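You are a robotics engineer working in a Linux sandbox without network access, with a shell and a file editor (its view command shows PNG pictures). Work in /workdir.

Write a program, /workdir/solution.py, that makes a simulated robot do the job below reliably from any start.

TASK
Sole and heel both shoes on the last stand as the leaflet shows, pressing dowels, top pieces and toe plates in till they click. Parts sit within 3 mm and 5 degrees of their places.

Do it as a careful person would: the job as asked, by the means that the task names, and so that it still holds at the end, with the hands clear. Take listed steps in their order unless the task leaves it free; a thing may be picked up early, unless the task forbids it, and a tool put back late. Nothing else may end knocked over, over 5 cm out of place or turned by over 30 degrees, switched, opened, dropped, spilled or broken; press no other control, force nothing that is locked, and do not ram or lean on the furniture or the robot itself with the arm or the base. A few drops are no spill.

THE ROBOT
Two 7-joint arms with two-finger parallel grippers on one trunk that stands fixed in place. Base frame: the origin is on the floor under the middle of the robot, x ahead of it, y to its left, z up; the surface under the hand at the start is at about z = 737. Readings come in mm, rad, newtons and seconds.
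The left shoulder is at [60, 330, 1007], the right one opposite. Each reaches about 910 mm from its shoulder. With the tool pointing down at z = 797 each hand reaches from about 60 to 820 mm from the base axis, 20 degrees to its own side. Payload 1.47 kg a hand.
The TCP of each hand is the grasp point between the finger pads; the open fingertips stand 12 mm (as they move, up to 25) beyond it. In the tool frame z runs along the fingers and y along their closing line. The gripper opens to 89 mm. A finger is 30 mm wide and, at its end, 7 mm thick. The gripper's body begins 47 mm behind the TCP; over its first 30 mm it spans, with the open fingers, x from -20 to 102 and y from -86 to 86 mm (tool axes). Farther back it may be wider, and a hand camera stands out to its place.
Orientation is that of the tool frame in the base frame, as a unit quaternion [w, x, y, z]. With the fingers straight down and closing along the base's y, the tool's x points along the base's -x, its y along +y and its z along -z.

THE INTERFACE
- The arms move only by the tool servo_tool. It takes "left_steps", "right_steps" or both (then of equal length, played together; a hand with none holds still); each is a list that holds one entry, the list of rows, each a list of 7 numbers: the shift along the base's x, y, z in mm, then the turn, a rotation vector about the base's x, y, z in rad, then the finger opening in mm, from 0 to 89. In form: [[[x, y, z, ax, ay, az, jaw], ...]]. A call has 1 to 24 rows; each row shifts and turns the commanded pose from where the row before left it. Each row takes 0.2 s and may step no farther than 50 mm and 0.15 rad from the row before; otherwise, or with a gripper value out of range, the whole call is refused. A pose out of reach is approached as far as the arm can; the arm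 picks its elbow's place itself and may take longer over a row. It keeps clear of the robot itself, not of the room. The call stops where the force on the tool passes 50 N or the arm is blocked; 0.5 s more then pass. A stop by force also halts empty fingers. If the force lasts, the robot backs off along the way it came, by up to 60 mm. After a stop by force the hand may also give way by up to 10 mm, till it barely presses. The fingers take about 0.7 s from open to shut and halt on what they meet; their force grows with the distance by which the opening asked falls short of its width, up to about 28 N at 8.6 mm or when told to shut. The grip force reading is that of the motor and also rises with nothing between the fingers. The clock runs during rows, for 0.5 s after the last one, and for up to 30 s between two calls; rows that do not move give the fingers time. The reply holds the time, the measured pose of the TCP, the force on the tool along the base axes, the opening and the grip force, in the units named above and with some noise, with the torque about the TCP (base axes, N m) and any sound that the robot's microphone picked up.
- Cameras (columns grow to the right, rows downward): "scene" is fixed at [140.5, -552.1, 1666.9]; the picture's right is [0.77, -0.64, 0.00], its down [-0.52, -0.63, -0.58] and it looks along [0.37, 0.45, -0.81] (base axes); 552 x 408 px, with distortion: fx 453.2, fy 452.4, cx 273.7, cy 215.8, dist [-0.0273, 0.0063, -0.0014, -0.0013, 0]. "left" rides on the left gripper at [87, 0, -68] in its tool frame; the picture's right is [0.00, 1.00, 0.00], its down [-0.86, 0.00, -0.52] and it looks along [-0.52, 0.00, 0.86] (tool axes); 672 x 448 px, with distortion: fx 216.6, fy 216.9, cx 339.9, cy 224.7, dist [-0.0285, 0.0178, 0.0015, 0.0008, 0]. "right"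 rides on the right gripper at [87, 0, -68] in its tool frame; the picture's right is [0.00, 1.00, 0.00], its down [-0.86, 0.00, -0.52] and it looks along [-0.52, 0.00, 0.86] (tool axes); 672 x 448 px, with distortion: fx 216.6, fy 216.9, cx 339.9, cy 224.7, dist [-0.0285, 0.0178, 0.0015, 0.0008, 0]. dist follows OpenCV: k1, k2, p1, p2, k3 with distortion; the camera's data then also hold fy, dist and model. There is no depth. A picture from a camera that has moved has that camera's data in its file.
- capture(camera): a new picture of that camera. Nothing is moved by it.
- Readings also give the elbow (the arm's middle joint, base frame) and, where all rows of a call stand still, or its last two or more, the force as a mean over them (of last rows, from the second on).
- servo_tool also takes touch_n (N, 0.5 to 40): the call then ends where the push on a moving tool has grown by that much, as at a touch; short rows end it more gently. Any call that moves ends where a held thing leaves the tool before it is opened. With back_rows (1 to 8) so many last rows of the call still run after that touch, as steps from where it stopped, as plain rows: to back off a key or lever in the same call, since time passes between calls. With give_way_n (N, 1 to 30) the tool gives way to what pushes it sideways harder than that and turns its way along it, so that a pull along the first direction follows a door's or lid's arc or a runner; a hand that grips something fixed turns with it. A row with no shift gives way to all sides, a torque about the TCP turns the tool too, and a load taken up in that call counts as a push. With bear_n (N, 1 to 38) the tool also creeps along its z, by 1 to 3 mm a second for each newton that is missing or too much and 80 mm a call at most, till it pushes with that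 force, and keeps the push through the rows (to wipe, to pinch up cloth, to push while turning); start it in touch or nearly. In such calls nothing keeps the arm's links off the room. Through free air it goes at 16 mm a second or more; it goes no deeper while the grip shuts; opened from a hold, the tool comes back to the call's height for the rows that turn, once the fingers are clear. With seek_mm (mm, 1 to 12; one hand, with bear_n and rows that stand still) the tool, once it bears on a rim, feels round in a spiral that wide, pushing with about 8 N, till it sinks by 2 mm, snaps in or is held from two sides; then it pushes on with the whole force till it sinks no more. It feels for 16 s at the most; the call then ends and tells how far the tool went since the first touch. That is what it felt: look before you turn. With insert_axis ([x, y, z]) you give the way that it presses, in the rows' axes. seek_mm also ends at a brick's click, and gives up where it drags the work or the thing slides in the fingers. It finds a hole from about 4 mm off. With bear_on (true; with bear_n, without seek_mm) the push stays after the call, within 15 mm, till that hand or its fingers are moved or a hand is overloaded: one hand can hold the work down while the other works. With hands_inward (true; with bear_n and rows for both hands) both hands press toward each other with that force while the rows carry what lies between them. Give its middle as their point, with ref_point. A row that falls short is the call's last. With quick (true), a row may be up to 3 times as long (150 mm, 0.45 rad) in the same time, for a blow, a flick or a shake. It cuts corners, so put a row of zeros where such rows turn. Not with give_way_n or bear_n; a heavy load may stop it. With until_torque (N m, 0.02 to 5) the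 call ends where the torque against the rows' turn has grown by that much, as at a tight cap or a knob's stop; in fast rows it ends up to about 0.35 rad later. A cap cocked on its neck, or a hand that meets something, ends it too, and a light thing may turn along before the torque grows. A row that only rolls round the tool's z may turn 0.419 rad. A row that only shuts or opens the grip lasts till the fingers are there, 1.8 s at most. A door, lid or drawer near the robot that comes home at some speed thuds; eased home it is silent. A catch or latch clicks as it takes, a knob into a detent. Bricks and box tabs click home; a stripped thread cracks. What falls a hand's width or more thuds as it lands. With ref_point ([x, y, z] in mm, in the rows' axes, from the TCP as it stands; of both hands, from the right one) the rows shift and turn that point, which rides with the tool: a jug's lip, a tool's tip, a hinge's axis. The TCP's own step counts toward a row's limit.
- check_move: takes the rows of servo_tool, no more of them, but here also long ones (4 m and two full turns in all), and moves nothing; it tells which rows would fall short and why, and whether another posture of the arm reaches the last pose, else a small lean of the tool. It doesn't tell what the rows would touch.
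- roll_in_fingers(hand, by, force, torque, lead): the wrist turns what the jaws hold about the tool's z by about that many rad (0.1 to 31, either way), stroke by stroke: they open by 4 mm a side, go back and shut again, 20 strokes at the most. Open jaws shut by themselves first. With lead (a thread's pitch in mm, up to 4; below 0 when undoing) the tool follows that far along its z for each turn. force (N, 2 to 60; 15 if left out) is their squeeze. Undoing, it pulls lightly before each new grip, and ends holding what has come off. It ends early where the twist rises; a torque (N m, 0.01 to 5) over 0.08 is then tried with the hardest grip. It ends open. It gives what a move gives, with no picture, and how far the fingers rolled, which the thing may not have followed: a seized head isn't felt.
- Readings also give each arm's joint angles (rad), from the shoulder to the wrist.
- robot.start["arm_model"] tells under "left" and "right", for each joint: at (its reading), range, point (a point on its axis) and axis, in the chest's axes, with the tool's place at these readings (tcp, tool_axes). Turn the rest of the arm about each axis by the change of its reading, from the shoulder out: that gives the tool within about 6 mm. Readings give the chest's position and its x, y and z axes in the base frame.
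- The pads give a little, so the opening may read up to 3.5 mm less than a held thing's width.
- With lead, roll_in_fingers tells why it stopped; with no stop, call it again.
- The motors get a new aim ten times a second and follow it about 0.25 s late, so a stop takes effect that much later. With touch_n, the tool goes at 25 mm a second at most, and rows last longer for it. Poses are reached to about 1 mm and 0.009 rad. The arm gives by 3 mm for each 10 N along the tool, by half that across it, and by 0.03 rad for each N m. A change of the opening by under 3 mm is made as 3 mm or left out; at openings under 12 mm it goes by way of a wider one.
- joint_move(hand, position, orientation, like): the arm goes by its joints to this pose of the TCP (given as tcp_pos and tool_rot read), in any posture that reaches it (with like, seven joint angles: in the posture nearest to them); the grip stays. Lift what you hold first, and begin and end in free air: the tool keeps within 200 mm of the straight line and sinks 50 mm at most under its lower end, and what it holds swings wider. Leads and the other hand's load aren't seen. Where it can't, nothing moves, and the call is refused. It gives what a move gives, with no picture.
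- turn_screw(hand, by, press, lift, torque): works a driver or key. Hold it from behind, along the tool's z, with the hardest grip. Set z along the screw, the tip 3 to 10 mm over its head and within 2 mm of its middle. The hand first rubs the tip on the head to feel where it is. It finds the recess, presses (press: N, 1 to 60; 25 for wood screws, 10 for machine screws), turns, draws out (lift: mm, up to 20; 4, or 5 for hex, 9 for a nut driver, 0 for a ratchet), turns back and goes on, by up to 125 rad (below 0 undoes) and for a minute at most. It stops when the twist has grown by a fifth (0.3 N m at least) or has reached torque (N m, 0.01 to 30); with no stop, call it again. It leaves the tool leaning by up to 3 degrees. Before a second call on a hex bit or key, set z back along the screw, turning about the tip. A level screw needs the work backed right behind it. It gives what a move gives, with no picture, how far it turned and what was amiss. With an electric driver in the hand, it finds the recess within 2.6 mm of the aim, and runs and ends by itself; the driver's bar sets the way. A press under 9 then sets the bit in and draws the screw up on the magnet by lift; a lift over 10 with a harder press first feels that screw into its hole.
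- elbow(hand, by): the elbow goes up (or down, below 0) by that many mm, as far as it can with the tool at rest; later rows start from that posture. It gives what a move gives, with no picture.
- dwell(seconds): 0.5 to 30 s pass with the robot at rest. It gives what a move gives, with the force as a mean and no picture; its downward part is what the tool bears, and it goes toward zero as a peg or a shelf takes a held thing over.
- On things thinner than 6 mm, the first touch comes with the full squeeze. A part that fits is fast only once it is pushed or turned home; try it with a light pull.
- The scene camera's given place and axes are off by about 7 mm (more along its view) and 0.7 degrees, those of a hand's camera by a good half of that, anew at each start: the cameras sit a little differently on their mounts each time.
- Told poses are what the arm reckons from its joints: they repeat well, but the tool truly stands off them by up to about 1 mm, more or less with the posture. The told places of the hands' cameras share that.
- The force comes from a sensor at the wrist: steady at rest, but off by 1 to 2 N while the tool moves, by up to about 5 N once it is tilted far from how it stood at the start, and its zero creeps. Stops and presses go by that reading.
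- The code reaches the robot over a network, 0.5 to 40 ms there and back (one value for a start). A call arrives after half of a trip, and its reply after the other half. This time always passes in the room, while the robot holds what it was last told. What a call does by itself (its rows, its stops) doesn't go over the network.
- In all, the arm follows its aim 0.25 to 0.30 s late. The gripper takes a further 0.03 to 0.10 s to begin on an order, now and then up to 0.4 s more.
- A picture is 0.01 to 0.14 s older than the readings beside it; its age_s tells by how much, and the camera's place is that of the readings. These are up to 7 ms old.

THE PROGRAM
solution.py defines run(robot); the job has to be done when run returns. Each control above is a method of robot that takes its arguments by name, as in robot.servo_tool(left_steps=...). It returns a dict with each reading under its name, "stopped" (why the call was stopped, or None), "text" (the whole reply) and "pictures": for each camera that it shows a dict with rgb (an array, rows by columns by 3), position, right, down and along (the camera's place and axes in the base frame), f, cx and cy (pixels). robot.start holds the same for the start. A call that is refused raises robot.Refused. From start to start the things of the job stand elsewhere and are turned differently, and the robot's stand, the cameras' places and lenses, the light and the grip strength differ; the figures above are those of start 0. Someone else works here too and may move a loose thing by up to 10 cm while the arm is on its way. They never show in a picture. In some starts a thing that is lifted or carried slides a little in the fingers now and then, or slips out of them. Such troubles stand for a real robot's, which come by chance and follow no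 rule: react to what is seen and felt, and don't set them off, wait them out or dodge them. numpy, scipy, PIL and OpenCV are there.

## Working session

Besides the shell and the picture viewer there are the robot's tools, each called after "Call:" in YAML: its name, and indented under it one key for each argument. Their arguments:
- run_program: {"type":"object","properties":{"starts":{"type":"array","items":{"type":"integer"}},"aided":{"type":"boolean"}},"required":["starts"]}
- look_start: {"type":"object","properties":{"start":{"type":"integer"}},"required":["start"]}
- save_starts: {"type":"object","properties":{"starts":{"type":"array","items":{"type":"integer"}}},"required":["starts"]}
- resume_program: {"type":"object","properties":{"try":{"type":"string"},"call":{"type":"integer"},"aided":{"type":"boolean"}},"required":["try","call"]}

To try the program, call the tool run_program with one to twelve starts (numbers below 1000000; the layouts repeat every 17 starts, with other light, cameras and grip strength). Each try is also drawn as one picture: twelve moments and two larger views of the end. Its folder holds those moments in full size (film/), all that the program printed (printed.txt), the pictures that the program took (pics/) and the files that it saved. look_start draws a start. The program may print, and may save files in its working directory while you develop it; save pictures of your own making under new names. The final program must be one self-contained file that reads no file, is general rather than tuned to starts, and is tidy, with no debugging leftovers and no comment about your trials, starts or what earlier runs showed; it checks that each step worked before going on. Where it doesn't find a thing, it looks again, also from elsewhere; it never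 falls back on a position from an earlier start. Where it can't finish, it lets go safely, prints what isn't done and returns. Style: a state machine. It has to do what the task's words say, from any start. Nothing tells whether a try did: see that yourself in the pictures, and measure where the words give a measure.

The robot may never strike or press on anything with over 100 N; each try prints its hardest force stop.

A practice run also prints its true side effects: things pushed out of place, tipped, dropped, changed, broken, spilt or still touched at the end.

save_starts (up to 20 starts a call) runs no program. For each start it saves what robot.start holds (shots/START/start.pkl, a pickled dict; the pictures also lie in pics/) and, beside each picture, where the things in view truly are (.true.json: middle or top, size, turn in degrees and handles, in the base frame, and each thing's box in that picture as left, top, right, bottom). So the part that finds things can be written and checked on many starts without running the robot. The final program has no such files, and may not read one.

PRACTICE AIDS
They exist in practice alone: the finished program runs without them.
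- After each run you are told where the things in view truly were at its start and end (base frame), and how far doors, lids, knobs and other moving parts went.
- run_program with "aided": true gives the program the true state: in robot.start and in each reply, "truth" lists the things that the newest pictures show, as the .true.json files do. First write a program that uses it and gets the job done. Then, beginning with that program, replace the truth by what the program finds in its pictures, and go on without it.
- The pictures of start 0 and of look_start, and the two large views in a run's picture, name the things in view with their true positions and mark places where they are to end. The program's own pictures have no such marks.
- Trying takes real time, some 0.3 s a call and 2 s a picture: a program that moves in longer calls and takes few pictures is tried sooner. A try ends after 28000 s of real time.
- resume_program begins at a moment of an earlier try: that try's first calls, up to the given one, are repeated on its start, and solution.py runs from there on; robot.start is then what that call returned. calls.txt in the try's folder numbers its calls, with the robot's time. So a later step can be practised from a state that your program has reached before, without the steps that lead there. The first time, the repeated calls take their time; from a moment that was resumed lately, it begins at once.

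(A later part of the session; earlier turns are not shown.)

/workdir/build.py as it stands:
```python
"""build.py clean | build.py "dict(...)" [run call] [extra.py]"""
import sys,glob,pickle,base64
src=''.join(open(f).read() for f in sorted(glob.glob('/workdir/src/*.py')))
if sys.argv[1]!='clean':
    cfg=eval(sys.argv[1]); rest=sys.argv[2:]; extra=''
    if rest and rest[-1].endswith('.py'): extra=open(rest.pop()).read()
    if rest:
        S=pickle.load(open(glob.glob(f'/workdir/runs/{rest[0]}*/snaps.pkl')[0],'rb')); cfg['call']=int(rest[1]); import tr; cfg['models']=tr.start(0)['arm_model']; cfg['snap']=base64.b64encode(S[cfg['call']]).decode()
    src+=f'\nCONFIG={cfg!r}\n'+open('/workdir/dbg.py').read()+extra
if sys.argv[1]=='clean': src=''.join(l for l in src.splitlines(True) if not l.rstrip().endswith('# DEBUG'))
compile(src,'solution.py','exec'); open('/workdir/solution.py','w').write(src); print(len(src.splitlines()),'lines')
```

Call:
run_program:
  starts: [101,111,112,113,114,115,116,117,118,119,120,121]

```text
start 101: the program ran to its end; ended at 1113 s after 541 calls; force stops 1, the hardest at 54 N; side effects: none; picture: runs/069_start101/film.png
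truly, at the start (base frame, mm): steel shank middle [377.0, -506.0, 755.0], turned -1.0 degrees; cork filler middle [446.0, -445.0, 756.0], turned -1.0 degrees; leather sole middle [448.0, -258.0, 764.0], turned -1.0 degrees; dark heel lift middle [345.0, -356.0, 757.0], turned -1.0 degrees; pale heel lift middle [545.0, -361.0, 757.0], turned -1.0 degrees; dark heel lift middle [445.0, -358.0, 757.0], turned -1.0 degrees; steel shank middle [484.0, 384.0, 755.0], turned -12.0 degrees; cork filler middle [537.0, 309.0, 756.0], turned -12.0 degrees; leather sole middle [628.0, -34.0, 741.0], turned -16.0 degrees; dark heel lift middle [419.0, 245.0, 757.0], turned -12.0 degrees; pale heel lift middle [615.0, 205.0, 757.0], turned -12.0 degrees; dark heel lift middle [517.0, 225.0, 757.0], turned -12.0 degrees; heel dowel middle [470.0, -507.0, 765.0], turned -1.0 degrees; heel dowel middle [515.0, -508.0, 765.0], turned -1.0 degrees; rubber top piece middle [343.0, -444.0, 758.0], turned -1.0 degrees; toe plate middle [329.0, -582.0, 744.0], turned -113.0 degrees
truly, at the end (base frame, mm): leather sole middle [448.0, -142.0, 870.0], turned -1.0 degrees; dark heel lift middle [360.0, -141.0, 880.0], turned -1.0 degrees; pale heel lift middle [360.0, -141.0, 874.0], turned -1.0 degrees; dark heel lift middle [360.0, -141.0, 868.0], turned -1.0 degrees; leather sole middle [449.0, -23.0, 870.0], turned -1.0 degrees; dark heel lift middle [361.0, -21.0, 880.0], turned -1.0 degrees; pale heel lift middle [361.0, -21.0, 874.0], turned -1.0 degrees; dark heel lift middle [361.0, -22.0, 868.0], turned 0.0 degrees; rubber top piece middle [359.0, -141.0, 887.0], turned -1.0 degrees; toe plate middle [556.0, -148.0, 876.0], turned -1.0 degrees; rubber top piece middle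 [361.0, -21.0, 887.0], turned -1.0 degrees; toe plate middle [557.0, -20.0, 876.0], turned 0.0 degrees; parts board middle [446.0, -366.0, 752.0], turned -91.0 degrees; wax tin middle [306.0, -696.0, 749.0], turned -91.0 degrees; parts board middle [519.0, 232.0, 752.0], turned -102.0 degrees; leaflet middle [721.0, -409.0, 868.0], turned -91.0 degrees

start 111: the program ran to its end; ended at 1178 s after 574 calls; force stops 2, the hardest at 59 N; side effects: none; picture: runs/069_start111/film.png
truly, at the start (base frame, mm): steel shank middle [457.0, -362.0, 756.0], turned -7.0 degrees; cork filler middle [532.0, -308.0, 757.0], turned -7.0 degrees; leather sole middle [553.0, -122.0, 765.0], turned -7.0 degrees; dark heel lift middle [440.0, -209.0, 758.0], turned -7.0 degrees; pale heel lift middle [638.0, -234.0, 758.0], turned -7.0 degrees; dark heel lift middle [539.0, -221.0, 758.0], turned -7.0 degrees; steel shank middle [675.0, 456.0, 756.0], turned -23.0 degrees; cork filler middle [712.0, 372.0, 757.0], turned -23.0 degrees; leather sole middle [637.0, 201.0, 765.0], turned -23.0 degrees; dark heel lift middle [583.0, 332.0, 758.0], turned -23.0 degrees; pale heel lift middle [767.0, 254.0, 758.0], turned -23.0 degrees; dark heel lift middle [675.0, 293.0, 758.0], turned -23.0 degrees; heel dowel middle [549.0, -372.0, 766.0], turned -7.0 degrees; heel dowel middle [594.0, -377.0, 766.0], turned -7.0 degrees; rubber top piece middle [429.0, -296.0, 759.0], turned -7.0 degrees; toe plate middle [546.0, -466.0, 745.0], turned -5.0 degrees
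truly, at the end (base frame, mm): leather sole middle [570.0, -16.0, 871.0], turned -5.0 degrees; dark heel lift middle [483.0, -9.0, 881.0], turned -4.0 degrees; pale heel lift middle [483.0, -9.0, 875.0], turned -4.0 degrees; dark heel lift middle [483.0, -9.0, 869.0], turned -5.0 degrees; leather sole middle [580.0, 103.0, 871.0], turned -5.0 degrees; dark heel lift middle [492.0, 110.0, 881.0], turned -5.0 degrees; pale heel lift middle [492.0, 110.0, 875.0], turned -5.0 degrees; dark heel lift middle [492.0, 110.0, 869.0], turned -5.0 degrees; rubber top piece middle [483.0, -10.0, 888.0], turned -4.0 degrees; toe plate middle [678.0, -29.0, 877.0], turned -5.0 degrees; rubber top piece middle [492.0, 110.0, 888.0], turned -5.0 degrees; toe plate middle [689.0, 98.0, 877.0], turned -5.0 degrees; wax tin middle [391.0, -559.0, 750.0], turned -95.0 degrees; cream jar middle [425.0, -642.0, 761.0], turned -95.0 degrees; dauber middle [370.0, -693.0, 776.0], turned -95.0 degrees; parts board middle [539.0, -229.0, 753.0], turned -97.0 degrees

start 112: the program ran to its end; ended at 1268 s after 615 calls; force stops 2, the hardest at 59 N; side effects: none; picture: runs/069_start112/film.png
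truly, at the start (base frame, mm): steel shank middle [585.0, -346.0, 767.0], turned 6.0 degrees; cork filler middle [646.0, -276.0, 767.0], turned 6.0 degrees; leather sole middle [625.0, -90.0, 775.0], turned 6.0 degrees; dark heel lift middle [534.0, -200.0, 768.0], turned 6.0 degrees; pale heel lift middle [733.0, -180.0, 768.0], turned 6.0 degrees; dark heel lift middle [634.0, -190.0, 768.0], turned 6.0 degrees; steel shank middle [531.0, 525.0, 767.0], turned 14.0 degrees; cork filler middle [612.0, 480.0, 767.0], turned 14.0 degrees; leather sole middle [656.0, 298.0, 775.0], turned 14.0 degrees; dark heel lift middle [533.0, 371.0, 768.0], turned 14.0 degrees; pale heel lift middle [727.0, 420.0, 768.0], turned 14.0 degrees; dark heel lift middle [630.0, 395.0, 768.0], turned 14.0 degrees; heel dowel middle [677.0, -335.0, 776.0], turned 6.0 degrees; heel dowel middle [722.0, -330.0, 776.0], turned 6.0 degrees; rubber top piece middle [543.0, -288.0, 769.0], turned 6.0 degrees; toe plate middle [633.0, -398.0, 755.0], turned -17.0 degrees
truly, at the end (base frame, mm): leather sole middle [634.0, 29.0, 881.0], turned 5.0 degrees; dark heel lift middle [546.0, 21.0, 891.0], turned 5.0 degrees; pale heel lift middle [546.0, 21.0, 885.0], turned 5.0 degrees; dark heel lift middle [546.0, 21.0, 879.0], turned 5.0 degrees; leather sole middle [624.0, 148.0, 881.0], turned 5.0 degrees; dark heel lift middle [536.0, 141.0, 879.0], turned 4.0 degrees; pale heel lift middle [536.0, 141.0, 885.0], turned 4.0 degrees; dark heel lift middle [536.0, 141.0, 891.0], turned 4.0 degrees; rubber top piece middle [546.0, 21.0, 899.0], turned 6.0 degrees; toe plate middle [742.0, 34.0, 887.0], turned 4.0 degrees; rubber top piece middle [536.0, 141.0, 899.0], turned 4.0 degrees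; toe plate middle [731.0, 161.0, 887.0], turned 5.0 degrees; wax tin middle [546.0, -536.0, 760.0], turned -85.0 degrees; parts board middle [629.0, 403.0, 763.0], turned -76.0 degrees; cream jar middle [593.0, -612.0, 771.0], turned -85.0 degrees; dauber middle [547.0, -671.0, 786.0], turned -85.0 degrees

start 113: the program ran to its end; ended at 1293 s after 642 calls; force stops 0; side effects: none; picture: runs/069_start113/film.png
truly, at the start (base frame, mm): steel shank middle [347.0, -461.0, 752.0], turned -2.0 degrees; cork filler middle [416.0, -400.0, 752.0], turned -2.0 degrees; leather sole middle [419.0, -213.0, 760.0], turned -2.0 degrees; dark heel lift middle [315.0, -310.0, 753.0], turned -2.0 degrees; pale heel lift middle [515.0, -316.0, 753.0], turned -2.0 degrees; dark heel lift middle [415.0, -313.0, 753.0], turned -2.0 degrees; steel shank middle [537.0, 383.0, 752.0], turned -11.0 degrees; cork filler middle [591.0, 309.0, 752.0], turned -11.0 degrees; leather sole middle [553.0, 126.0, 760.0], turned -11.0 degrees; dark heel lift middle [473.0, 243.0, 753.0], turned -11.0 degrees; pale heel lift middle [669.0, 205.0, 753.0], turned -11.0 degrees; dark heel lift middle [571.0, 224.0, 753.0], turned -11.0 degrees; heel dowel middle [439.0, -462.0, 761.0], turned -2.0 degrees; heel dowel middle [484.0, -463.0, 761.0], turned -2.0 degrees; rubber top piece middle [312.0, -398.0, 754.0], turned -2.0 degrees; toe plate middle [580.0, -249.0, 740.0], turned 140.0 degrees
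truly, at the end (base frame, mm): leather sole middle [439.0, -93.0, 866.0], turned -3.0 degrees; dark heel lift middle [351.0, -88.0, 876.0], turned -3.0 degrees; pale heel lift middle [351.0, -88.0, 870.0], turned -3.0 degrees; dark heel lift middle [351.0, -88.0, 864.0], turned -3.0 degrees; leather sole middle [446.0, 27.0, 866.0], turned -3.0 degrees; dark heel lift middle [358.0, 32.0, 876.0], turned -3.0 degrees; pale heel lift middle [358.0, 32.0, 870.0], turned -3.0 degrees; dark heel lift middle [358.0, 32.0, 864.0], turned -3.0 degrees; rubber top piece middle [351.0, -88.0, 884.0], turned -3.0 degrees; toe plate middle [547.0, -104.0, 872.0], turned -3.0 degrees; toe plate middle [555.0, 24.0, 872.0], turned -3.0 degrees; parts board middle [416.0, -321.0, 748.0], turned -92.0 degrees; wax tin middle [272.0, -639.0, 745.0], turned -93.0 degrees; cream jar middle [307.0, -722.0, 756.0], turned -93.0 degrees; leaflet middle [711.0, -384.0, 865.0], turned -95.0 degrees; parts board middle [573.0, 232.0, 748.0], turned -101.0 degrees

start 114: the program ran to its end; ended at 1151 s after 574 calls; force stops 2, the hardest at 58 N; side effects: none; picture: runs/069_start114/film.png
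truly, at the start (base frame, mm): steel shank middle [358.0, -574.0, 768.0], turned -2.0 degrees; cork filler middle [428.0, -514.0, 768.0], turned -2.0 degrees; leather sole middle [434.0, -327.0, 777.0], turned -2.0 degrees; dark heel lift middle [328.0, -423.0, 770.0], turned -2.0 degrees; pale heel lift middle [528.0, -431.0, 770.0], turned -2.0 degrees; dark heel lift middle [428.0, -427.0, 770.0], turned -2.0 degrees; steel shank middle [474.0, 323.0, 768.0], turned -6.0 degrees; cork filler middle [534.0, 253.0, 768.0], turned -6.0 degrees; leather sole middle [512.0, 68.0, 777.0], turned -6.0 degrees; dark heel lift middle [422.0, 178.0, 770.0], turned -6.0 degrees; pale heel lift middle [621.0, 157.0, 770.0], turned -6.0 degrees; dark heel lift middle [521.0, 168.0, 770.0], turned -6.0 degrees; heel dowel middle [451.0, -576.0, 778.0], turned -2.0 degrees; heel dowel middle [496.0, -578.0, 778.0], turned -2.0 degrees; rubber top piece middle [325.0, -511.0, 771.0], turned -2.0 degrees; toe plate middle [474.0, -635.0, 757.0], turned -30.0 degrees
truly, at the end (base frame, mm): leather sole middle [479.0, -178.0, 883.0], turned -4.0 degrees; dark heel lift middle [391.0, -173.0, 893.0], turned -3.0 degrees; pale heel lift middle [391.0, -173.0, 887.0], turned -3.0 degrees; dark heel lift middle [391.0, -173.0, 881.0], turned -4.0 degrees; leather sole middle [487.0, -60.0, 883.0], turned -4.0 degrees; dark heel lift middle [399.0, -53.0, 893.0], turned -4.0 degrees; pale heel lift middle [399.0, -54.0, 887.0], turned -4.0 degrees; dark heel lift middle [399.0, -54.0, 881.0], turned -4.0 degrees; rubber top piece middle [391.0, -173.0, 900.0], turned -4.0 degrees; toe plate middle [587.0, -190.0, 889.0], turned -4.0 degrees; rubber top piece middle [399.0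, -53.0, 900.0], turned -4.0 degrees; toe plate middle [595.0, -62.0, 889.0], turned -5.0 degrees; parts board middle [429.0, -435.0, 765.0], turned -92.0 degrees; wax tin middle [308.0, -724.0, 762.0], turned -94.0 degrees; leaflet middle [722.0, -445.0, 881.0], turned -100.0 degrees; parts board middle [523.0, 175.0, 765.0], turned -96.0 degrees

start 115: the program ran to its end; ended at 1112 s after 551 calls; force stops 1, the hardest at 50 N; side effects: none; picture: runs/069_start115/film.png
truly, at the start (base frame, mm): steel shank middle [462.0, -400.0, 770.0], turned 2.0 degrees; cork filler middle [527.0, -334.0, 770.0], turned 2.0 degrees; leather sole middle [517.0, -147.0, 778.0], turned 2.0 degrees; dark heel lift middle [420.0, -251.0, 771.0], turned 2.0 degrees; pale heel lift middle [620.0, -243.0, 771.0], turned 2.0 degrees; dark heel lift middle [520.0, -247.0, 771.0], turned 2.0 degrees; steel shank middle [475.0, 431.0, 770.0], turned -1.0 degrees; cork filler middle [542.0, 367.0, 770.0], turned -1.0 degrees; leather sole middle [536.0, 180.0, 778.0], turned -1.0 degrees; dark heel lift middle [436.0, 282.0, 771.0], turned -1.0 degrees; pale heel lift middle [636.0, 278.0, 771.0], turned -1.0 degrees; dark heel lift middle [536.0, 280.0, 771.0], turned -1.0 degrees; heel dowel middle [554.0, -394.0, 779.0], turned 2.0 degrees; heel dowel middle [599.0, -392.0, 779.0], turned 2.0 degrees; rubber top piece middle [423.0, -339.0, 772.0], turned 2.0 degrees; toe plate middle [567.0, -466.0, 758.0], turned 97.0 degrees
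truly, at the end (base frame, mm): leather sole middle [534.0, -42.0, 884.0], turned 1.0 degrees; dark heel lift middle [446.0, -43.0, 894.0], turned 1.0 degrees; pale heel lift middle [446.0, -43.0, 888.0], turned 1.0 degrees; dark heel lift middle [446.0, -43.0, 882.0], turned 0.0 degrees; leather sole middle [533.0, 78.0, 884.0], turned 1.0 degrees; dark heel lift middle [445.0, 77.0, 894.0], turned 2.0 degrees; pale heel lift middle [445.0, 77.0, 888.0], turned 2.0 degrees; dark heel lift middle [445.0, 77.0, 882.0], turned 0.0 degrees; rubber top piece middle [446.0, -43.0, 902.0], turned 1.0 degrees; toe plate middle [643.0, -45.0, 890.0], turned 0.0 degrees; rubber top piece middle [445.0, 77.0, 902.0], turned 0.0 degrees; toe plate middle [642.0, 83.0, 890.0], turned 0.0 degrees; wax tin middle [404.0, -598.0, 763.0], turned -89.0 degrees; parts board middle [538.0, 288.0, 766.0], turned -91.0 degrees; cream jar middle [445.0, -678.0, 774.0], turned -89.0 degrees; parts board middle [521.0, -255.0, 766.0], turned -88.0 degrees

start 116: the program ran to its end; ended at 1340 s after 669 calls; force stops 2, the hardest at 59 N; side effects: none; picture: runs/069_start116/film.png
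truly, at the start (base frame, mm): steel shank middle [493.0, -388.0, 764.0], turned -6.0 degrees; cork filler middle [567.0, -333.0, 764.0], turned -6.0 degrees; leather sole middle [502.0, -145.0, 767.0], turned -2.0 degrees; dark heel lift middle [473.0, -235.0, 765.0], turned -6.0 degrees; pale heel lift middle [672.0, -257.0, 765.0], turned -6.0 degrees; dark heel lift middle [573.0, -246.0, 765.0], turned -6.0 degrees; steel shank middle [550.0, 473.0, 764.0], turned -8.0 degrees; cork filler middle [607.0, 401.0, 764.0], turned -8.0 degrees; leather sole middle [578.0, 216.0, 772.0], turned -8.0 degrees; dark heel lift middle [492.0, 330.0, 765.0], turned -8.0 degrees; pale heel lift middle [690.0, 301.0, 765.0], turned -8.0 degrees; dark heel lift middle [591.0, 315.0, 765.0], turned -8.0 degrees; heel dowel middle [585.0, -396.0, 773.0], turned -6.0 degrees; heel dowel middle [630.0, -401.0, 773.0], turned -6.0 degrees; rubber top piece middle [464.0, -323.0, 766.0], turned -6.0 degrees; toe plate middle [557.0, -454.0, 752.0], turned -11.0 degrees
truly, at the end (base frame, mm): leather sole middle [582.0, -19.0, 878.0], turned -6.0 degrees; dark heel lift middle [495.0, -10.0, 888.0], turned -6.0 degrees; pale heel lift middle [495.0, -10.0, 882.0], turned -6.0 degrees; dark heel lift middle [495.0, -10.0, 876.0], turned -6.0 degrees; leather sole middle [594.0, 100.0, 878.0], turned -6.0 degrees; dark heel lift middle [506.0, 109.0, 888.0], turned -6.0 degrees; pale heel lift middle [506.0, 109.0, 882.0], turned -6.0 degrees; dark heel lift middle [506.0, 109.0, 876.0], turned -6.0 degrees; rubber top piece middle [494.0, -10.0, 896.0], turned -4.0 degrees; toe plate middle [690.0, -34.0, 884.0], turned -5.0 degrees; rubber top piece middle [506.0, 109.0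, 896.0], turned -6.0 degrees; toe plate middle [702.0, 93.0, 884.0], turned -6.0 degrees; wax tin middle [392.0, -558.0, 758.0], turned -96.0 degrees; cream jar middle [424.0, -641.0, 768.0], turned -96.0 degrees; dauber middle [368.0, -691.0, 783.0], turned -96.0 degrees; parts board middle [593.0, 323.0, 761.0], turned -98.0 degrees

start 117: the program ran to its end; ended at 1195 s after 582 calls; force stops 2, the hardest at 60 N; side effects: none; picture: runs/069_start117/film.png
truly, at the start (base frame, mm): steel shank middle [401.0, -321.0, 757.0], turned 0.0 degrees; cork filler middle [469.0, -258.0, 757.0], turned 0.0 degrees; leather sole middle [468.0, -71.0, 765.0], turned 0.0 degrees; dark heel lift middle [366.0, -170.0, 758.0], turned 0.0 degrees; pale heel lift middle [566.0, -172.0, 758.0], turned 0.0 degrees; dark heel lift middle [466.0, -171.0, 758.0], turned 0.0 degrees; steel shank middle [458.0, 524.0, 757.0], turned 0.0 degrees; cork filler middle [526.0, 461.0, 757.0], turned 0.0 degrees; leather sole middle [525.0, 274.0, 765.0], turned 0.0 degrees; dark heel lift middle [423.0, 374.0, 758.0], turned 0.0 degrees; pale heel lift middle [623.0, 375.0, 758.0], turned 0.0 degrees; dark heel lift middle [523.0, 374.0, 758.0], turned 0.0 degrees; heel dowel middle [494.0, -319.0, 766.0], turned 0.0 degrees; heel dowel middle [539.0, -320.0, 766.0], turned 0.0 degrees; rubber top piece middle [366.0, -258.0, 760.0], turned 0.0 degrees; toe plate middle [286.0, -101.0, 745.0], turned -155.0 degrees
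truly, at the end (base frame, mm): leather sole middle [477.0, 36.0, 871.0], turned 0.0 degrees; dark heel lift middle [390.0, 36.0, 881.0], turned -1.0 degrees; pale heel lift middle [389.0, 36.0, 875.0], turned -1.0 degrees; dark heel lift middle [389.0, 36.0, 869.0], turned 0.0 degrees; leather sole middle [478.0, 155.0, 871.0], turned -1.0 degrees; dark heel lift middle [391.0, 156.0, 881.0], turned -1.0 degrees; pale heel lift middle [390.0, 157.0, 875.0], turned -1.0 degrees; dark heel lift middle [390.0, 156.0, 869.0], turned -1.0 degrees; rubber top piece middle [389.0, 36.0, 889.0], turned -1.0 degrees; toe plate middle [586.0, 30.0, 877.0], turned 0.0 degrees; rubber top piece middle [390.0, 156.0, 889.0], turned -1.0 degrees; toe plate middle [587.0, 158.0, 877.0], turned -1.0 degrees; wax tin middle [338.0, -519.0, 751.0], turned -90.0 degrees; cream jar middle [378.0, -599.0, 761.0], turned -90.0 degrees; parts board middle [524.0, 382.0, 754.0], turned -90.0 degrees; dauber middle [327.0, -654.0, 776.0], turned -90.0 degrees

start 118: the program ran to its end; ended at 1202 s after 588 calls; force stops 1, the hardest at 51 N; side effects: none; picture: runs/069_start118/film.png
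truly, at the start (base frame, mm): steel shank middle [377.0, -506.0, 756.0], turned -1.0 degrees; cork filler middle [446.0, -445.0, 756.0], turned -1.0 degrees; leather sole middle [448.0, -258.0, 764.0], turned -1.0 degrees; dark heel lift middle [345.0, -356.0, 757.0], turned -1.0 degrees; pale heel lift middle [545.0, -361.0, 757.0], turned -1.0 degrees; dark heel lift middle [445.0, -358.0, 757.0], turned -1.0 degrees; steel shank middle [484.0, 384.0, 756.0], turned -12.0 degrees; cork filler middle [537.0, 309.0, 756.0], turned -12.0 degrees; leather sole middle [628.0, -34.0, 742.0], turned -16.0 degrees; dark heel lift middle [419.0, 245.0, 757.0], turned -12.0 degrees; pale heel lift middle [615.0, 205.0, 757.0], turned -12.0 degrees; dark heel lift middle [517.0, 225.0, 757.0], turned -12.0 degrees; heel dowel middle [470.0, -507.0, 765.0], turned -1.0 degrees; heel dowel middle [515.0, -508.0, 765.0], turned -1.0 degrees; rubber top piece middle [343.0, -444.0, 758.0], turned -1.0 degrees; toe plate middle [329.0, -582.0, 744.0], turned -113.0 degrees
truly, at the end (base frame, mm): leather sole middle [447.0, -142.0, 870.0], turned -1.0 degrees; dark heel lift middle [360.0, -141.0, 880.0], turned 0.0 degrees; pale heel lift middle [360.0, -141.0, 874.0], turned 0.0 degrees; dark heel lift middle [360.0, -141.0, 868.0], turned -1.0 degrees; leather sole middle [449.0, -22.0, 870.0], turned -1.0 degrees; dark heel lift middle [361.0, -21.0, 880.0], turned 0.0 degrees; pale heel lift middle [361.0, -21.0, 874.0], turned 0.0 degrees; dark heel lift middle [361.0, -21.0, 868.0], turned 0.0 degrees; rubber top piece middle [359.0, -141.0, 888.0], turned 0.0 degrees; toe plate middle [556.0, -148.0, 876.0], turned 0.0 degrees; rubber top piece middle [361.0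, -21.0, 888.0], turned -1.0 degrees; toe plate middle [557.0, -20.0, 876.0], turned -1.0 degrees; parts board middle [446.0, -366.0, 753.0], turned -91.0 degrees; parts board middle [519.0, 232.0, 753.0], turned -102.0 degrees; wax tin middle [306.0, -696.0, 750.0], turned -91.0 degrees; leaflet middle [721.0, -409.0, 869.0], turned -91.0 degrees

start 119: the program ran to its end; ended at 1168 s after 588 calls; force stops 1, the hardest at 61 N; side effects: none; picture: runs/069_start119/film.png
truly, at the start (base frame, mm): steel shank middle [380.0, -387.0, 758.0], turned -3.0 degrees; cork filler middle [451.0, -328.0, 758.0], turned -3.0 degrees; leather sole middle [459.0, -141.0, 766.0], turned -3.0 degrees; dark heel lift middle [352.0, -235.0, 759.0], turned -3.0 degrees; pale heel lift middle [552.0, -246.0, 759.0], turned -3.0 degrees; dark heel lift middle [452.0, -241.0, 759.0], turned -3.0 degrees; steel shank middle [492.0, 453.0, 758.0], turned -5.0 degrees; cork filler middle [554.0, 384.0, 758.0], turned -5.0 degrees; leather sole middle [708.0, 156.0, 758.0], turned 176.0 degrees; dark heel lift middle [442.0, 307.0, 759.0], turned -5.0 degrees; pale heel lift middle [641.0, 288.0, 759.0], turned -5.0 degrees; dark heel lift middle [542.0, 298.0, 759.0], turned -5.0 degrees; heel dowel middle [472.0, -390.0, 767.0], turned -3.0 degrees; heel dowel middle [517.0, -393.0, 767.0], turned -3.0 degrees; rubber top piece middle [347.0, -323.0, 760.0], turned -3.0 degrees; toe plate middle [605.0, -420.0, 743.0], turned -34.0 degrees
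truly, at the end (base frame, mm): leather sole middle [495.0, -26.0, 872.0], turned -4.0 degrees; dark heel lift middle [407.0, -20.0, 882.0], turned -4.0 degrees; pale heel lift middle [407.0, -20.0, 876.0], turned -4.0 degrees; dark heel lift middle [407.0, -20.0, 870.0], turned -4.0 degrees; leather sole middle [503.0, 93.0, 872.0], turned -4.0 degrees; dark heel lift middle [416.0, 99.0, 882.0], turned -4.0 degrees; pale heel lift middle [416.0, 99.0, 876.0], turned -4.0 degrees; dark heel lift middle [415.0, 99.0, 870.0], turned -4.0 degrees; rubber top piece middle [407.0, -20.0, 890.0], turned -3.0 degrees; toe plate middle [603.0, -38.0, 878.0], turned -3.0 degrees; rubber top piece middle [415.0, 100.0, 890.0], turned -5.0 degrees; toe plate middle [612.0, 90.0, 878.0], turned -4.0 degrees; wax tin middle [322.0, -570.0, 752.0], turned -94.0 degrees; cream jar middle [356.0, -653.0, 762.0], turned -94.0 degrees; parts board middle [453.0, -249.0, 755.0], turned -93.0 degrees; parts board middle [544.0, 306.0, 755.0], turned -95.0 degrees

start 120: the program ran to its end; ended at 1311 s after 646 calls; force stops 1, the hardest at 50 N; side effects: none; picture: runs/069_start120/film.png
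truly, at the start (base frame, mm): steel shank middle [350.0, -426.0, 769.0], turned 2.0 degrees; cork filler middle [415.0, -361.0, 770.0], turned 2.0 degrees; leather sole middle [407.0, -174.0, 778.0], turned 2.0 degrees; dark heel lift middle [309.0, -278.0, 771.0], turned 2.0 degrees; pale heel lift middle [509.0, -271.0, 771.0], turned 2.0 degrees; dark heel lift middle [409.0, -275.0, 771.0], turned 2.0 degrees; steel shank middle [395.0, 409.0, 769.0], turned 4.0 degrees; cork filler middle [466.0, 351.0, 770.0], turned 4.0 degrees; leather sole middle [673.0, 62.0, 755.0], turned 52.0 degrees; dark heel lift middle [369.0, 257.0, 771.0], turned 4.0 degrees; pale heel lift middle [568.0, 271.0, 771.0], turned 4.0 degrees; dark heel lift middle [469.0, 264.0, 771.0], turned 4.0 degrees; heel dowel middle [442.0, -422.0, 779.0], turned 2.0 degrees; heel dowel middle [487.0, -420.0, 779.0], turned 2.0 degrees; rubber top piece middle [312.0, -366.0, 772.0], turned 2.0 degrees; toe plate middle [366.0, -516.0, 758.0], turned -152.0 degrees
truly, at the end (base frame, mm): leather sole middle [427.0, -73.0, 884.0], turned 3.0 degrees; dark heel lift middle [339.0, -77.0, 894.0], turned 3.0 degrees; pale heel lift middle [339.0, -77.0, 888.0], turned 3.0 degrees; dark heel lift middle [339.0, -78.0, 882.0], turned 3.0 degrees; leather sole middle [421.0, 46.0, 884.0], turned 3.0 degrees; dark heel lift middle [333.0, 42.0, 894.0], turned 3.0 degrees; pale heel lift middle [333.0, 42.0, 888.0], turned 3.0 degrees; dark heel lift middle [333.0, 42.0, 882.0], turned 3.0 degrees; rubber top piece middle [339.0, -78.0, 901.0], turned 3.0 degrees; toe plate middle [535.0, -72.0, 890.0], turned 4.0 degrees; rubber top piece middle [333.0, 42.0, 901.0], turned 2.0 degrees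; toe plate middle [529.0, 56.0, 890.0], turned 3.0 degrees; parts board middle [410.0, -282.0, 766.0], turned -88.0 degrees; wax tin middle [320.0, -634.0, 763.0], turned -87.0 degrees; parts board middle [469.0, 272.0, 766.0], turned -86.0 degrees; cream jar middle [364.0, -712.0, 774.0], turned -87.0 degrees

start 121: the program ran to its end; ended at 1110 s after 540 calls; force stops 0; side effects: none; picture: runs/069_start121/film.png
truly, at the start (base frame, mm): steel shank middle [447.0, -523.0, 752.0], turned 8.0 degrees; cork filler middle [505.0, -451.0, 752.0], turned 8.0 degrees; leather sole middle [477.0, -266.0, 760.0], turned 8.0 degrees; dark heel lift middle [390.0, -379.0, 753.0], turned 8.0 degrees; pale heel lift middle [588.0, -351.0, 753.0], turned 8.0 degrees; dark heel lift middle [489.0, -365.0, 753.0], turned 8.0 degrees; steel shank middle [416.0, 408.0, 752.0], turned 10.0 degrees; cork filler middle [493.0, 358.0, 752.0], turned 10.0 degrees; leather sole middle [524.0, 174.0, 760.0], turned 10.0 degrees; dark heel lift middle [406.0, 254.0, 753.0], turned 10.0 degrees; pale heel lift middle [603.0, 289.0, 753.0], turned 10.0 degrees; dark heel lift middle [505.0, 272.0, 753.0], turned 10.0 degrees; heel dowel middle [538.0, -508.0, 761.0], turned 8.0 degrees; heel dowel middle [583.0, -502.0, 761.0], turned 8.0 degrees; rubber top piece middle [403.0, -466.0, 755.0], turned 8.0 degrees; toe plate middle [633.0, -524.0, 738.0], turned -65.0 degrees
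truly, at the end (base frame, mm): leather sole middle [501.0, -103.0, 867.0], turned 2.0 degrees; dark heel lift middle [414.0, -106.0, 877.0], turned 2.0 degrees; pale heel lift middle [414.0, -106.0, 871.0], turned 2.0 degrees; dark heel lift middle [414.0, -106.0, 865.0], turned 2.0 degrees; leather sole middle [498.0, 16.0, 867.0], turned 2.0 degrees; dark heel lift middle [410.0, 14.0, 877.0], turned 2.0 degrees; pale heel lift middle [410.0, 14.0, 871.0], turned 2.0 degrees; dark heel lift middle [410.0, 14.0, 865.0], turned 2.0 degrees; rubber top piece middle [413.0, -106.0, 884.0], turned 2.0 degrees; toe plate middle [610.0, -105.0, 873.0], turned 2.0 degrees; rubber top piece middle [410.0, 14.0, 884.0], turned 2.0 degrees; toe plate middle [606.0, 23.0, 873.0], turned 2.0 degrees; parts board middle [492.0, -373.0, 749.0], turned -82.0 degrees; parts board middle [505.0, 280.0, 749.0], turned -80.0 degrees; wax tin middle [382.0, -662.0, 746.0], turned -88.0 degrees; cream jar middle [424.0, -741.0, 756.0], turned -88.0 degrees
```

```bash
cd /workdir && ls && ./ds.py 069 420 -a | grep '^#\|!\|via' | cut -c1-300 | head -100
```

```text
ap.py
ba.py
build.py
bx.py
c1.py
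cl.py
clean_v12.py
cp.py
crop.py
cs.py
cz.py
dbg.py
dr.py
ds.py
dv.py
dw.py
e1.py
e2.py
e3.py
e4.py
e5.py
e6.py
e7.py
e8.py
ed.py
ex1.py
ex2.py
ex3.py
fk.py
geo.py
gl.sh
h1.py
h2.py
h3.pkl
h3.py
h4.py
lg.py
lib0.py
m0.py
m1.py
m1b.py
m2.py
m3.py
mc.out
mc.py
mont.py
o1.txt
o2.txt
off.py
parts.pkl
pics
runs
shoe11.pkl
shoe6.pkl
shots
show.py
sm.py
solution.py
src
src_v1
src_v10
src_v11
src_v12
src_v13
src_v14
src_v2
src_v3
src_v4
src_v5
src_v6
src_v7
src_v8
src_v9
stands.pkl
start0
t1.py
t10.py
t11.py
t12.py
t13.py
t14.py
t15.py
t16.py
t17.py
t18.py
t19.py
t2.py
t20.py
t21.py
t22.py
t23.py
t3.py
t30.py
t31.py
t32.py
t33.py
t34.py
t35.py
t36.py
t37.py
t38.py
t39.py
t4.py
t40.py
t41.py
t42.py
t43.py
t44.py
t45.py
t46.py
t47.py
t48.py
t49.py
t5.py
t50.py
t51.py
t52.py
t53.py
t54.py
t55.py
t56.py
t57.py
t58.py
t59.py
t6.py
t60.py
t61.py
t62.py
t63.py
t64.py
t65.py
t66.py
t67.py
t68.py
t7.py
t70.py
t71.py
t72.py
t73.py
t74.py
t75.py
t8.py
t80.py
t81.py
t82.py
t83.py
t84.py
t85.py
t86.py
t87.py
t88.py
t89.py
t9.py
t90.py
t91.py
t92.py
t93.py
t94.py
t95.py
t96.py
tr.py
v
x1.py
x10.py
x11.py
x2.py
x3.py
x4.py
x5.py
x6.py
x7.py
x8.py
x9.py
z.py
# 069_start101
  15 dark lift L #408 !badly
# 069_start111
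# 069_start112
  18 toe plate R #501 !askew
  19 toe plate L #564 via-set S
# 069_start113
  14 dark lift R #389 !SLIP S via-sli !SLIP S
# 069_start114
  19 toe plate L #532 !notthere S
# 069_start115
# 069_start116
  19 toe plate L #557 via-set S !nothome
# 069_start117
  8 sole L #248 !SLIP S
  13 pale lift R #379 !SLIP S
# 069_start118
  19 toe plate L #526 via-set !notthere S !askew
# 069_start119
  18 toe plate R #499 S !askew
# 069_start120
  7 dowel L #210 !SLIP S
  17 top piece R #460 !badly !badly S5 S
# 069_start121
```

```bash
cd /workdir && ls runs | tail -15; ls runs/069_start113 runs/069_start113/film; tail -40 runs/069_start113/printed.txt | cut -c1-250
```

```text
066_start109
066_start110
066_start99
069_start101
069_start111
069_start112
069_start113
069_start114
069_start115
069_start116
069_start117
069_start118
069_start119
069_start120
069_start121
runs/069_start113:
calls.txt
film
film.png
fits.pkl
log.txt
pics
printed.txt
snaps.pkl
solution.py
view_001.pkl
view_002.pkl
view_003.pkl
view_004.pkl
view_005.pkl
view_006.pkl
view_007.pkl
view_008.pkl
view_009.pkl
view_010.pkl
view_011.pkl
view_012.pkl
view_013.pkl
view_014.pkl
view_015.pkl
view_016.pkl
view_017.pkl
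view_018.pkl
view_019.pkl
view_020.pkl
view_021.pkl
view_022.pkl
view_023.pkl
view_024.pkl
view_025.pkl
view_026.pkl
view_027.pkl
view_028.pkl
view_029.pkl
view_030.pkl
view_031.pkl
view_032.pkl
view_033.pkl
view_034.pkl
view_035.pkl
view_036.pkl
view_037.pkl
view_038.pkl
view_039.pkl
view_040.pkl
view_041.pkl
view_042.pkl
view_043.pkl
view_044.pkl
view_045.pkl
view_046.pkl
view_047.pkl
view_048.pkl
view_049.pkl
view_050.pkl
view_051.pkl
view_052.pkl
view_053.pkl
view_054.pkl
view_055.pkl
view_056.pkl
view_057.pkl
view_058.pkl
view_059.pkl
view_060.pkl
view_061.pkl
view_062.pkl
view_063.pkl
view_064.pkl
view_065.pkl
view_066.pkl
view_067.pkl
view_068.pkl
view_069.pkl
view_070.pkl
view_071.pkl
view_072.pkl
view_073.pkl
view_074.pkl
view_075.pkl
view_076.pkl
view_077.pkl
view_078.pkl
view_079.pkl
view_080.pkl
view_081.pkl
view_082.pkl
view_083.pkl
view_084.pkl
view_085.pkl
view_086.pkl
view_087.pkl
view_088.pkl
view_089.pkl
view_090.pkl
view_091.pkl
view_092.pkl
view_093.pkl
view_094.pkl
view_095.pkl
view_096.pkl
view_097.pkl
view_098.pkl
view_099.pkl
view_100.pkl
view_101.pkl
view_102.pkl
view_103.pkl
view_104.pkl

runs/069_start113/film:
00_0s.png
01_49s.png
02_80s.png
03_136s.png
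04_196s.png
05_273s.png
06_357s.png
07_517s.png
08_742s.png
09_1004s.png
10_1115s.png
11_1293s.png
```

```bash
cd /workdir && python3 build.py clean && wc solution.py && grep -n "DEBUG\|truth\|imwrite\|open(" solution.py; awk 'length>120' solution.py | wc -l; python3 -m pyflakes solution.py 2>&1 | head; grep -n "print(" solution.py
```

```text
2312 lines
  2312  14943 119480 solution.py
0
python3.13: No module named pyflakes
1720:                print("Setback:", setback)
2292:        print("Not done:", ", ".join(undone + ["a part that has popped out"] * bool(self.link.pops)))
```

View /workdir/runs/069_start113/film.png

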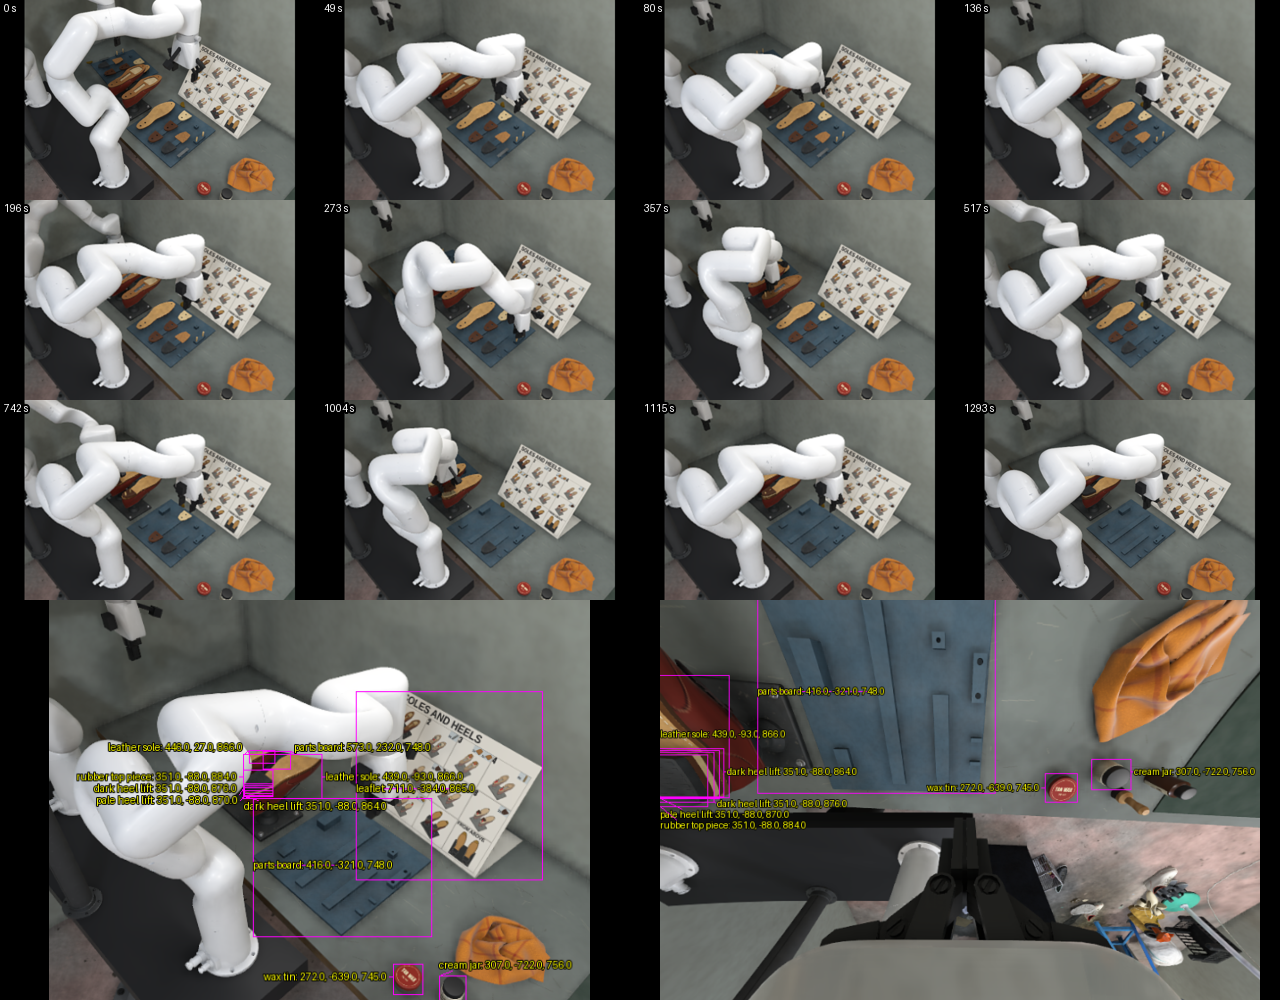

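```bash
cd /workdir && grep -n -i "top piece" runs/069_start113/log.txt | cut -c1-200 | head -20; tail -30 runs/069_start113/log.txt | cut -c1-200
```

```text
44:  locate top piece v[7, 8] 2.6s [475.63 332.06 758.77] yaw -10.7 tilt 0.0
90:  locate top piece v[13, 14] 3.6s [ 297.41 -398.03  756.55] yaw -1.2 tilt 0.0
929:  locate top piece v[73, 74] 0.7s [ 297.26 -397.98  756.91] yaw -1.4 tilt 0.0
1120:== find [16] top piece left call 518 real 1415
1121:== plan [16] top piece left call 518 real 1415
1122:== approach [16] top piece left call 518 real 1416
1126:  fit top piece v[87] q0.85 s1.00 [475.46 332.07 758.11] yaw -10.9 tilt 0.2 d [-0.17 -0.   -0.68] [ 0.24  0.03 -0.13]
1129:  fit top piece v[87, 88] q0.81 s1.00 [475.35 332.35 758.57] yaw -10.8 tilt 0.2 d [-0.12  0.28  0.43] [-0.07  0.13  0.04]
1130:  fit top piece v[87, 88] q0.81 s1.00 [475.31 332.41 758.53] yaw -10.9 tilt 0.0 d [-0.03  0.02  0.  ] [ 0.02  0.01 -0.09]
1131:== grasp [16] top piece left call 522 real 1424
1135:== carry [16] top piece left call 525 real 1432
1138:== align [16] top piece left call 527 real 1445
1140:  fit top piece v[89] q0.90 s0.68 [343.38  31.65 907.94] yaw -3.2 tilt 0.4 d [-0.02 -0.15 -0.21] [-0.07 -0.01  0.09]
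1141:  fit top piece v[89] q0.90 s0.68 [343.36  31.8  907.63] yaw -3.1 tilt 0.4 d [-0.04  0.04  0.47] [-0.07  0.    0.24]
1142:  fit top piece v[89] q0.91 s0.68 [343.36  31.82 907.6 ] yaw -3.0 tilt 0.4 d [-0.04  0.06  2.44] [-0.01  0.    0.25]
1143:  fit top piece v[89] q0.91 s0.68 [343.36  31.83 907.57] yaw -3.0 tilt 0.3 d [-0.04  0.08  4.4 ] [0.03 0.   0.26]
1144:  fit top piece v[89] q0.91 s0.68 [343.3   32.2  907.15] yaw -2.8 tilt 0.4 d [-0.1   0.53 -1.06] [0.3  0.18 0.51]
1145:  fit top piece v[89] q0.92 s0.68 [343.44  32.55 906.72] yaw -2.6 tilt 0.7 d [0.02 0.96 1.46] [0.69 0.37 0.71]
1146:  fit top piece v[89] q0.92 s0.68 [343.42  32.52 906.77] yaw -2.6 tilt 0.6 d [-0.25 -4.08  0.53] [0.63 0.34 0.67]
1147:  fit top piece v[89] q0.82 s0.67 [343.1   26.65 908.69] yaw -2.0 tilt 6.2 d [-0.11  0.65  2.22] [6.44 1.02 1.2 ]
   #627 t1267 l 12 [-37.88  23.48 -17.83] j89  -> [498.8, 16.4, 923.9] F [-0.3, -0.8, -1.1] o 88.8 g 0.1 q567 [ 43.   7.   2. 122. -47.  43.  72.] E-0/2/420  
   view 104 left
  fit toe plate v[103, 104] q0.90 s1.00 [553.24  24.35 882.03] yaw -3.3 tilt 0.0 d [-0.08  0.11  1.09] [ 0.04  0.01 -0.18]
  fit toe plate v[103, 104] q0.90 s1.00 [553.24  24.35 882.05] yaw -3.4 tilt 0.0 d [-0.03  0.38  1.11] [ 0.04  0.01 14.79]
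  fit toe plate v[103, 104] q0.90 s1.00 [553.24  24.36 882.04] yaw -3.3 tilt 0.0 d [-0.06 -0.15  1.09] [  0.04   0.02 -15.16]
  fit sole v[104] q0.92 s0.60 [343.98  32.74 860.63] yaw -3.4 tilt 0.1 d [-0.32  0.2   0.02] [ 0.02 -0.08 -0.03]
  fit sole v[104] q0.45 s0.60 [345.91  34.65 859.6 ] yaw -5.3 tilt 0.1 d [ 1.55  1.25 -1.25] [ 0.01  0.05 -0.52]
  fit sole v[104] q0.37 s0.59 [346.05  29.77 859.54] yaw -0.4 tilt 0.1 d [ 1.81 -0.21 -1.23] [-0.06  0.01  1.41]
>>> seen 0.9 [ 0.4  -0.26  2.11] [-0.02  0.09  0.  ]
== press [19] toe plate left call 628 real 1689
   #629 t1271 l 16 [55.    8.14 -1.51] j0  -> [552.9, 25.2, 922.7] F [-0.2, -0.4, -0.8] o 0.0 g 22.8 q567 [ 34.  23.  -2.  94.   1.  62. 118.] E1/4/527  
   #630 t1273 l 5 [ 0.  0. -4.] j0  -> [552.9, 24.9, 918.4] F [-0.3, -0.8, -1.0] o 0.0 g 23.0 q567 [ 34.  23.  -2.  95.   1.  62. 118.] E1/3/526  
   #631 t1275 l 11 [  0.72  -0.29 -20.01] j0 {'touch_n': 4} -> [554.0, 24.6, 905.5] F [-0.3, -0.6, -0.6] o 0.0 g 23.1 q567 [ 34.  24.  -2.  95.   1.  61. 118.] E1/4/526 stopped in row 10 (left hand): 
>>> before 1.1
   #632 t1278 l 10 [0. 0. 0.] j0 {'bear_n': 14, 'give_way_n': 1} -> [553.7, 24.3, 905.2] F [-0.2, -0.5, 14.0] o 0.0 g 22.2 q567 [ 34.  24.  -2.  96.   1.  60. 118.] E1/4/523  
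   #633 t1280 l 10 [0. 0. 0.] j0 {'bear_n': 26, 'give_way_n': 1} -> [553.4, 24.3, 904.5] F [-1.2, -0.5, 26.0] o 0.0 g 22.0 q567 [ 34.  24.  -3.  96.   1.  60. 118.] E1/4/523  {'heard': 'snap'}
>>> pressed 1 26 0.1
   #634 t1281 l 2 [ 5.52 -3.42 32.2 ] j0  -> [553.2, 24.5, 914.5] F [0.0, -0.6, -1.4] o 0.0 g 22.8 q567 [ 34.  25.  -2.  93.   1.  64. 118.] E1/4/532  
== next_step [19] toe plate left call 634 real 1701
== find [20] [] call 634 real 1701
== finish [20] [] call 634 real 1701
   #635 t1286 l 22 [-167.75  380.88  103.12] j0  -> [385.9, 405.6, 1018.0] F [-0.1, -0.4, -1.1] o 0.0 g 23.1 q567 [ 16. -32. -24. 135. -12.  74.   4.] E-16/75/364  
   #636 t1287 l elbow   {'hand': 'left', 'by': 17.729988943922308} -> [386.3, 405.2, 1017.8] F [-0.2, -0.6, -1.2] o 0.0 g 22.8 q567 [ 10. -30. -19. 135.  -9.  74.   1.] E-12/56/364  
   #637 t1288 l elbow   {'hand': 'left', 'by': 14.705407245455945} -> [386.3, 405.2, 1017.9] F [-0.2, -0.6, -1.1] o 0.0 g 22.7 q567 [ 10. -30. -19. 135. -10.  74.   1.] E-12/56/364  
   #638 t1289 l elbow   {'hand': 'left', 'by': 14.702966693870167} -> [386.3, 405.3, 1017.9] F [-0.2, -0.6, -1.0] o 0.0 g 23.2 q567 [ 10. -30. -19. 135. -10.  74.   1.] E-12/56/364  
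   #639 t1290 l 3 [-15.25  34.62   9.38] j0  -> [370.4, 439.9, 1027.4] F [-0.1, -0.6, -1.2] o 0.0 g 23.0 q567 [  8. -32. -22. 134. -12.  76.  -8.] E-16/73/367  
   #640 t1291 l elbow   {'hand': 'left', 'by': 17.731998787500743} -> [370.8, 439.8, 1027.3] F [-0.5, -0.6, -1.3] o 0.0 g 22.5 q567 [  1. -31. -17. 134.  -9.  75. -11.] E-11/52/367  
   #641 t1292 l elbow   {'hand': 'left', 'by': 13.855930877431092} -> [370.7, 439.8, 1027.5] F [-0.2, -0.7, -1.2] o 0.0 g 22.5 q567 [  1. -31. -17. 134.  -9.  75. -11.] E-11/52/367  
   #642 t1293 l elbow   {'hand': 'left', 'by': 13.819532140284082} -> [370.7, 439.9, 1027.4] F [-0.4, -0.7, -0.8] o 0.0 g 22.9 q567 [  1. -31. -17. 134.  -9.  75. -11.] E-11/52/367  
>>> calls 642 pics 104 real 1709
```

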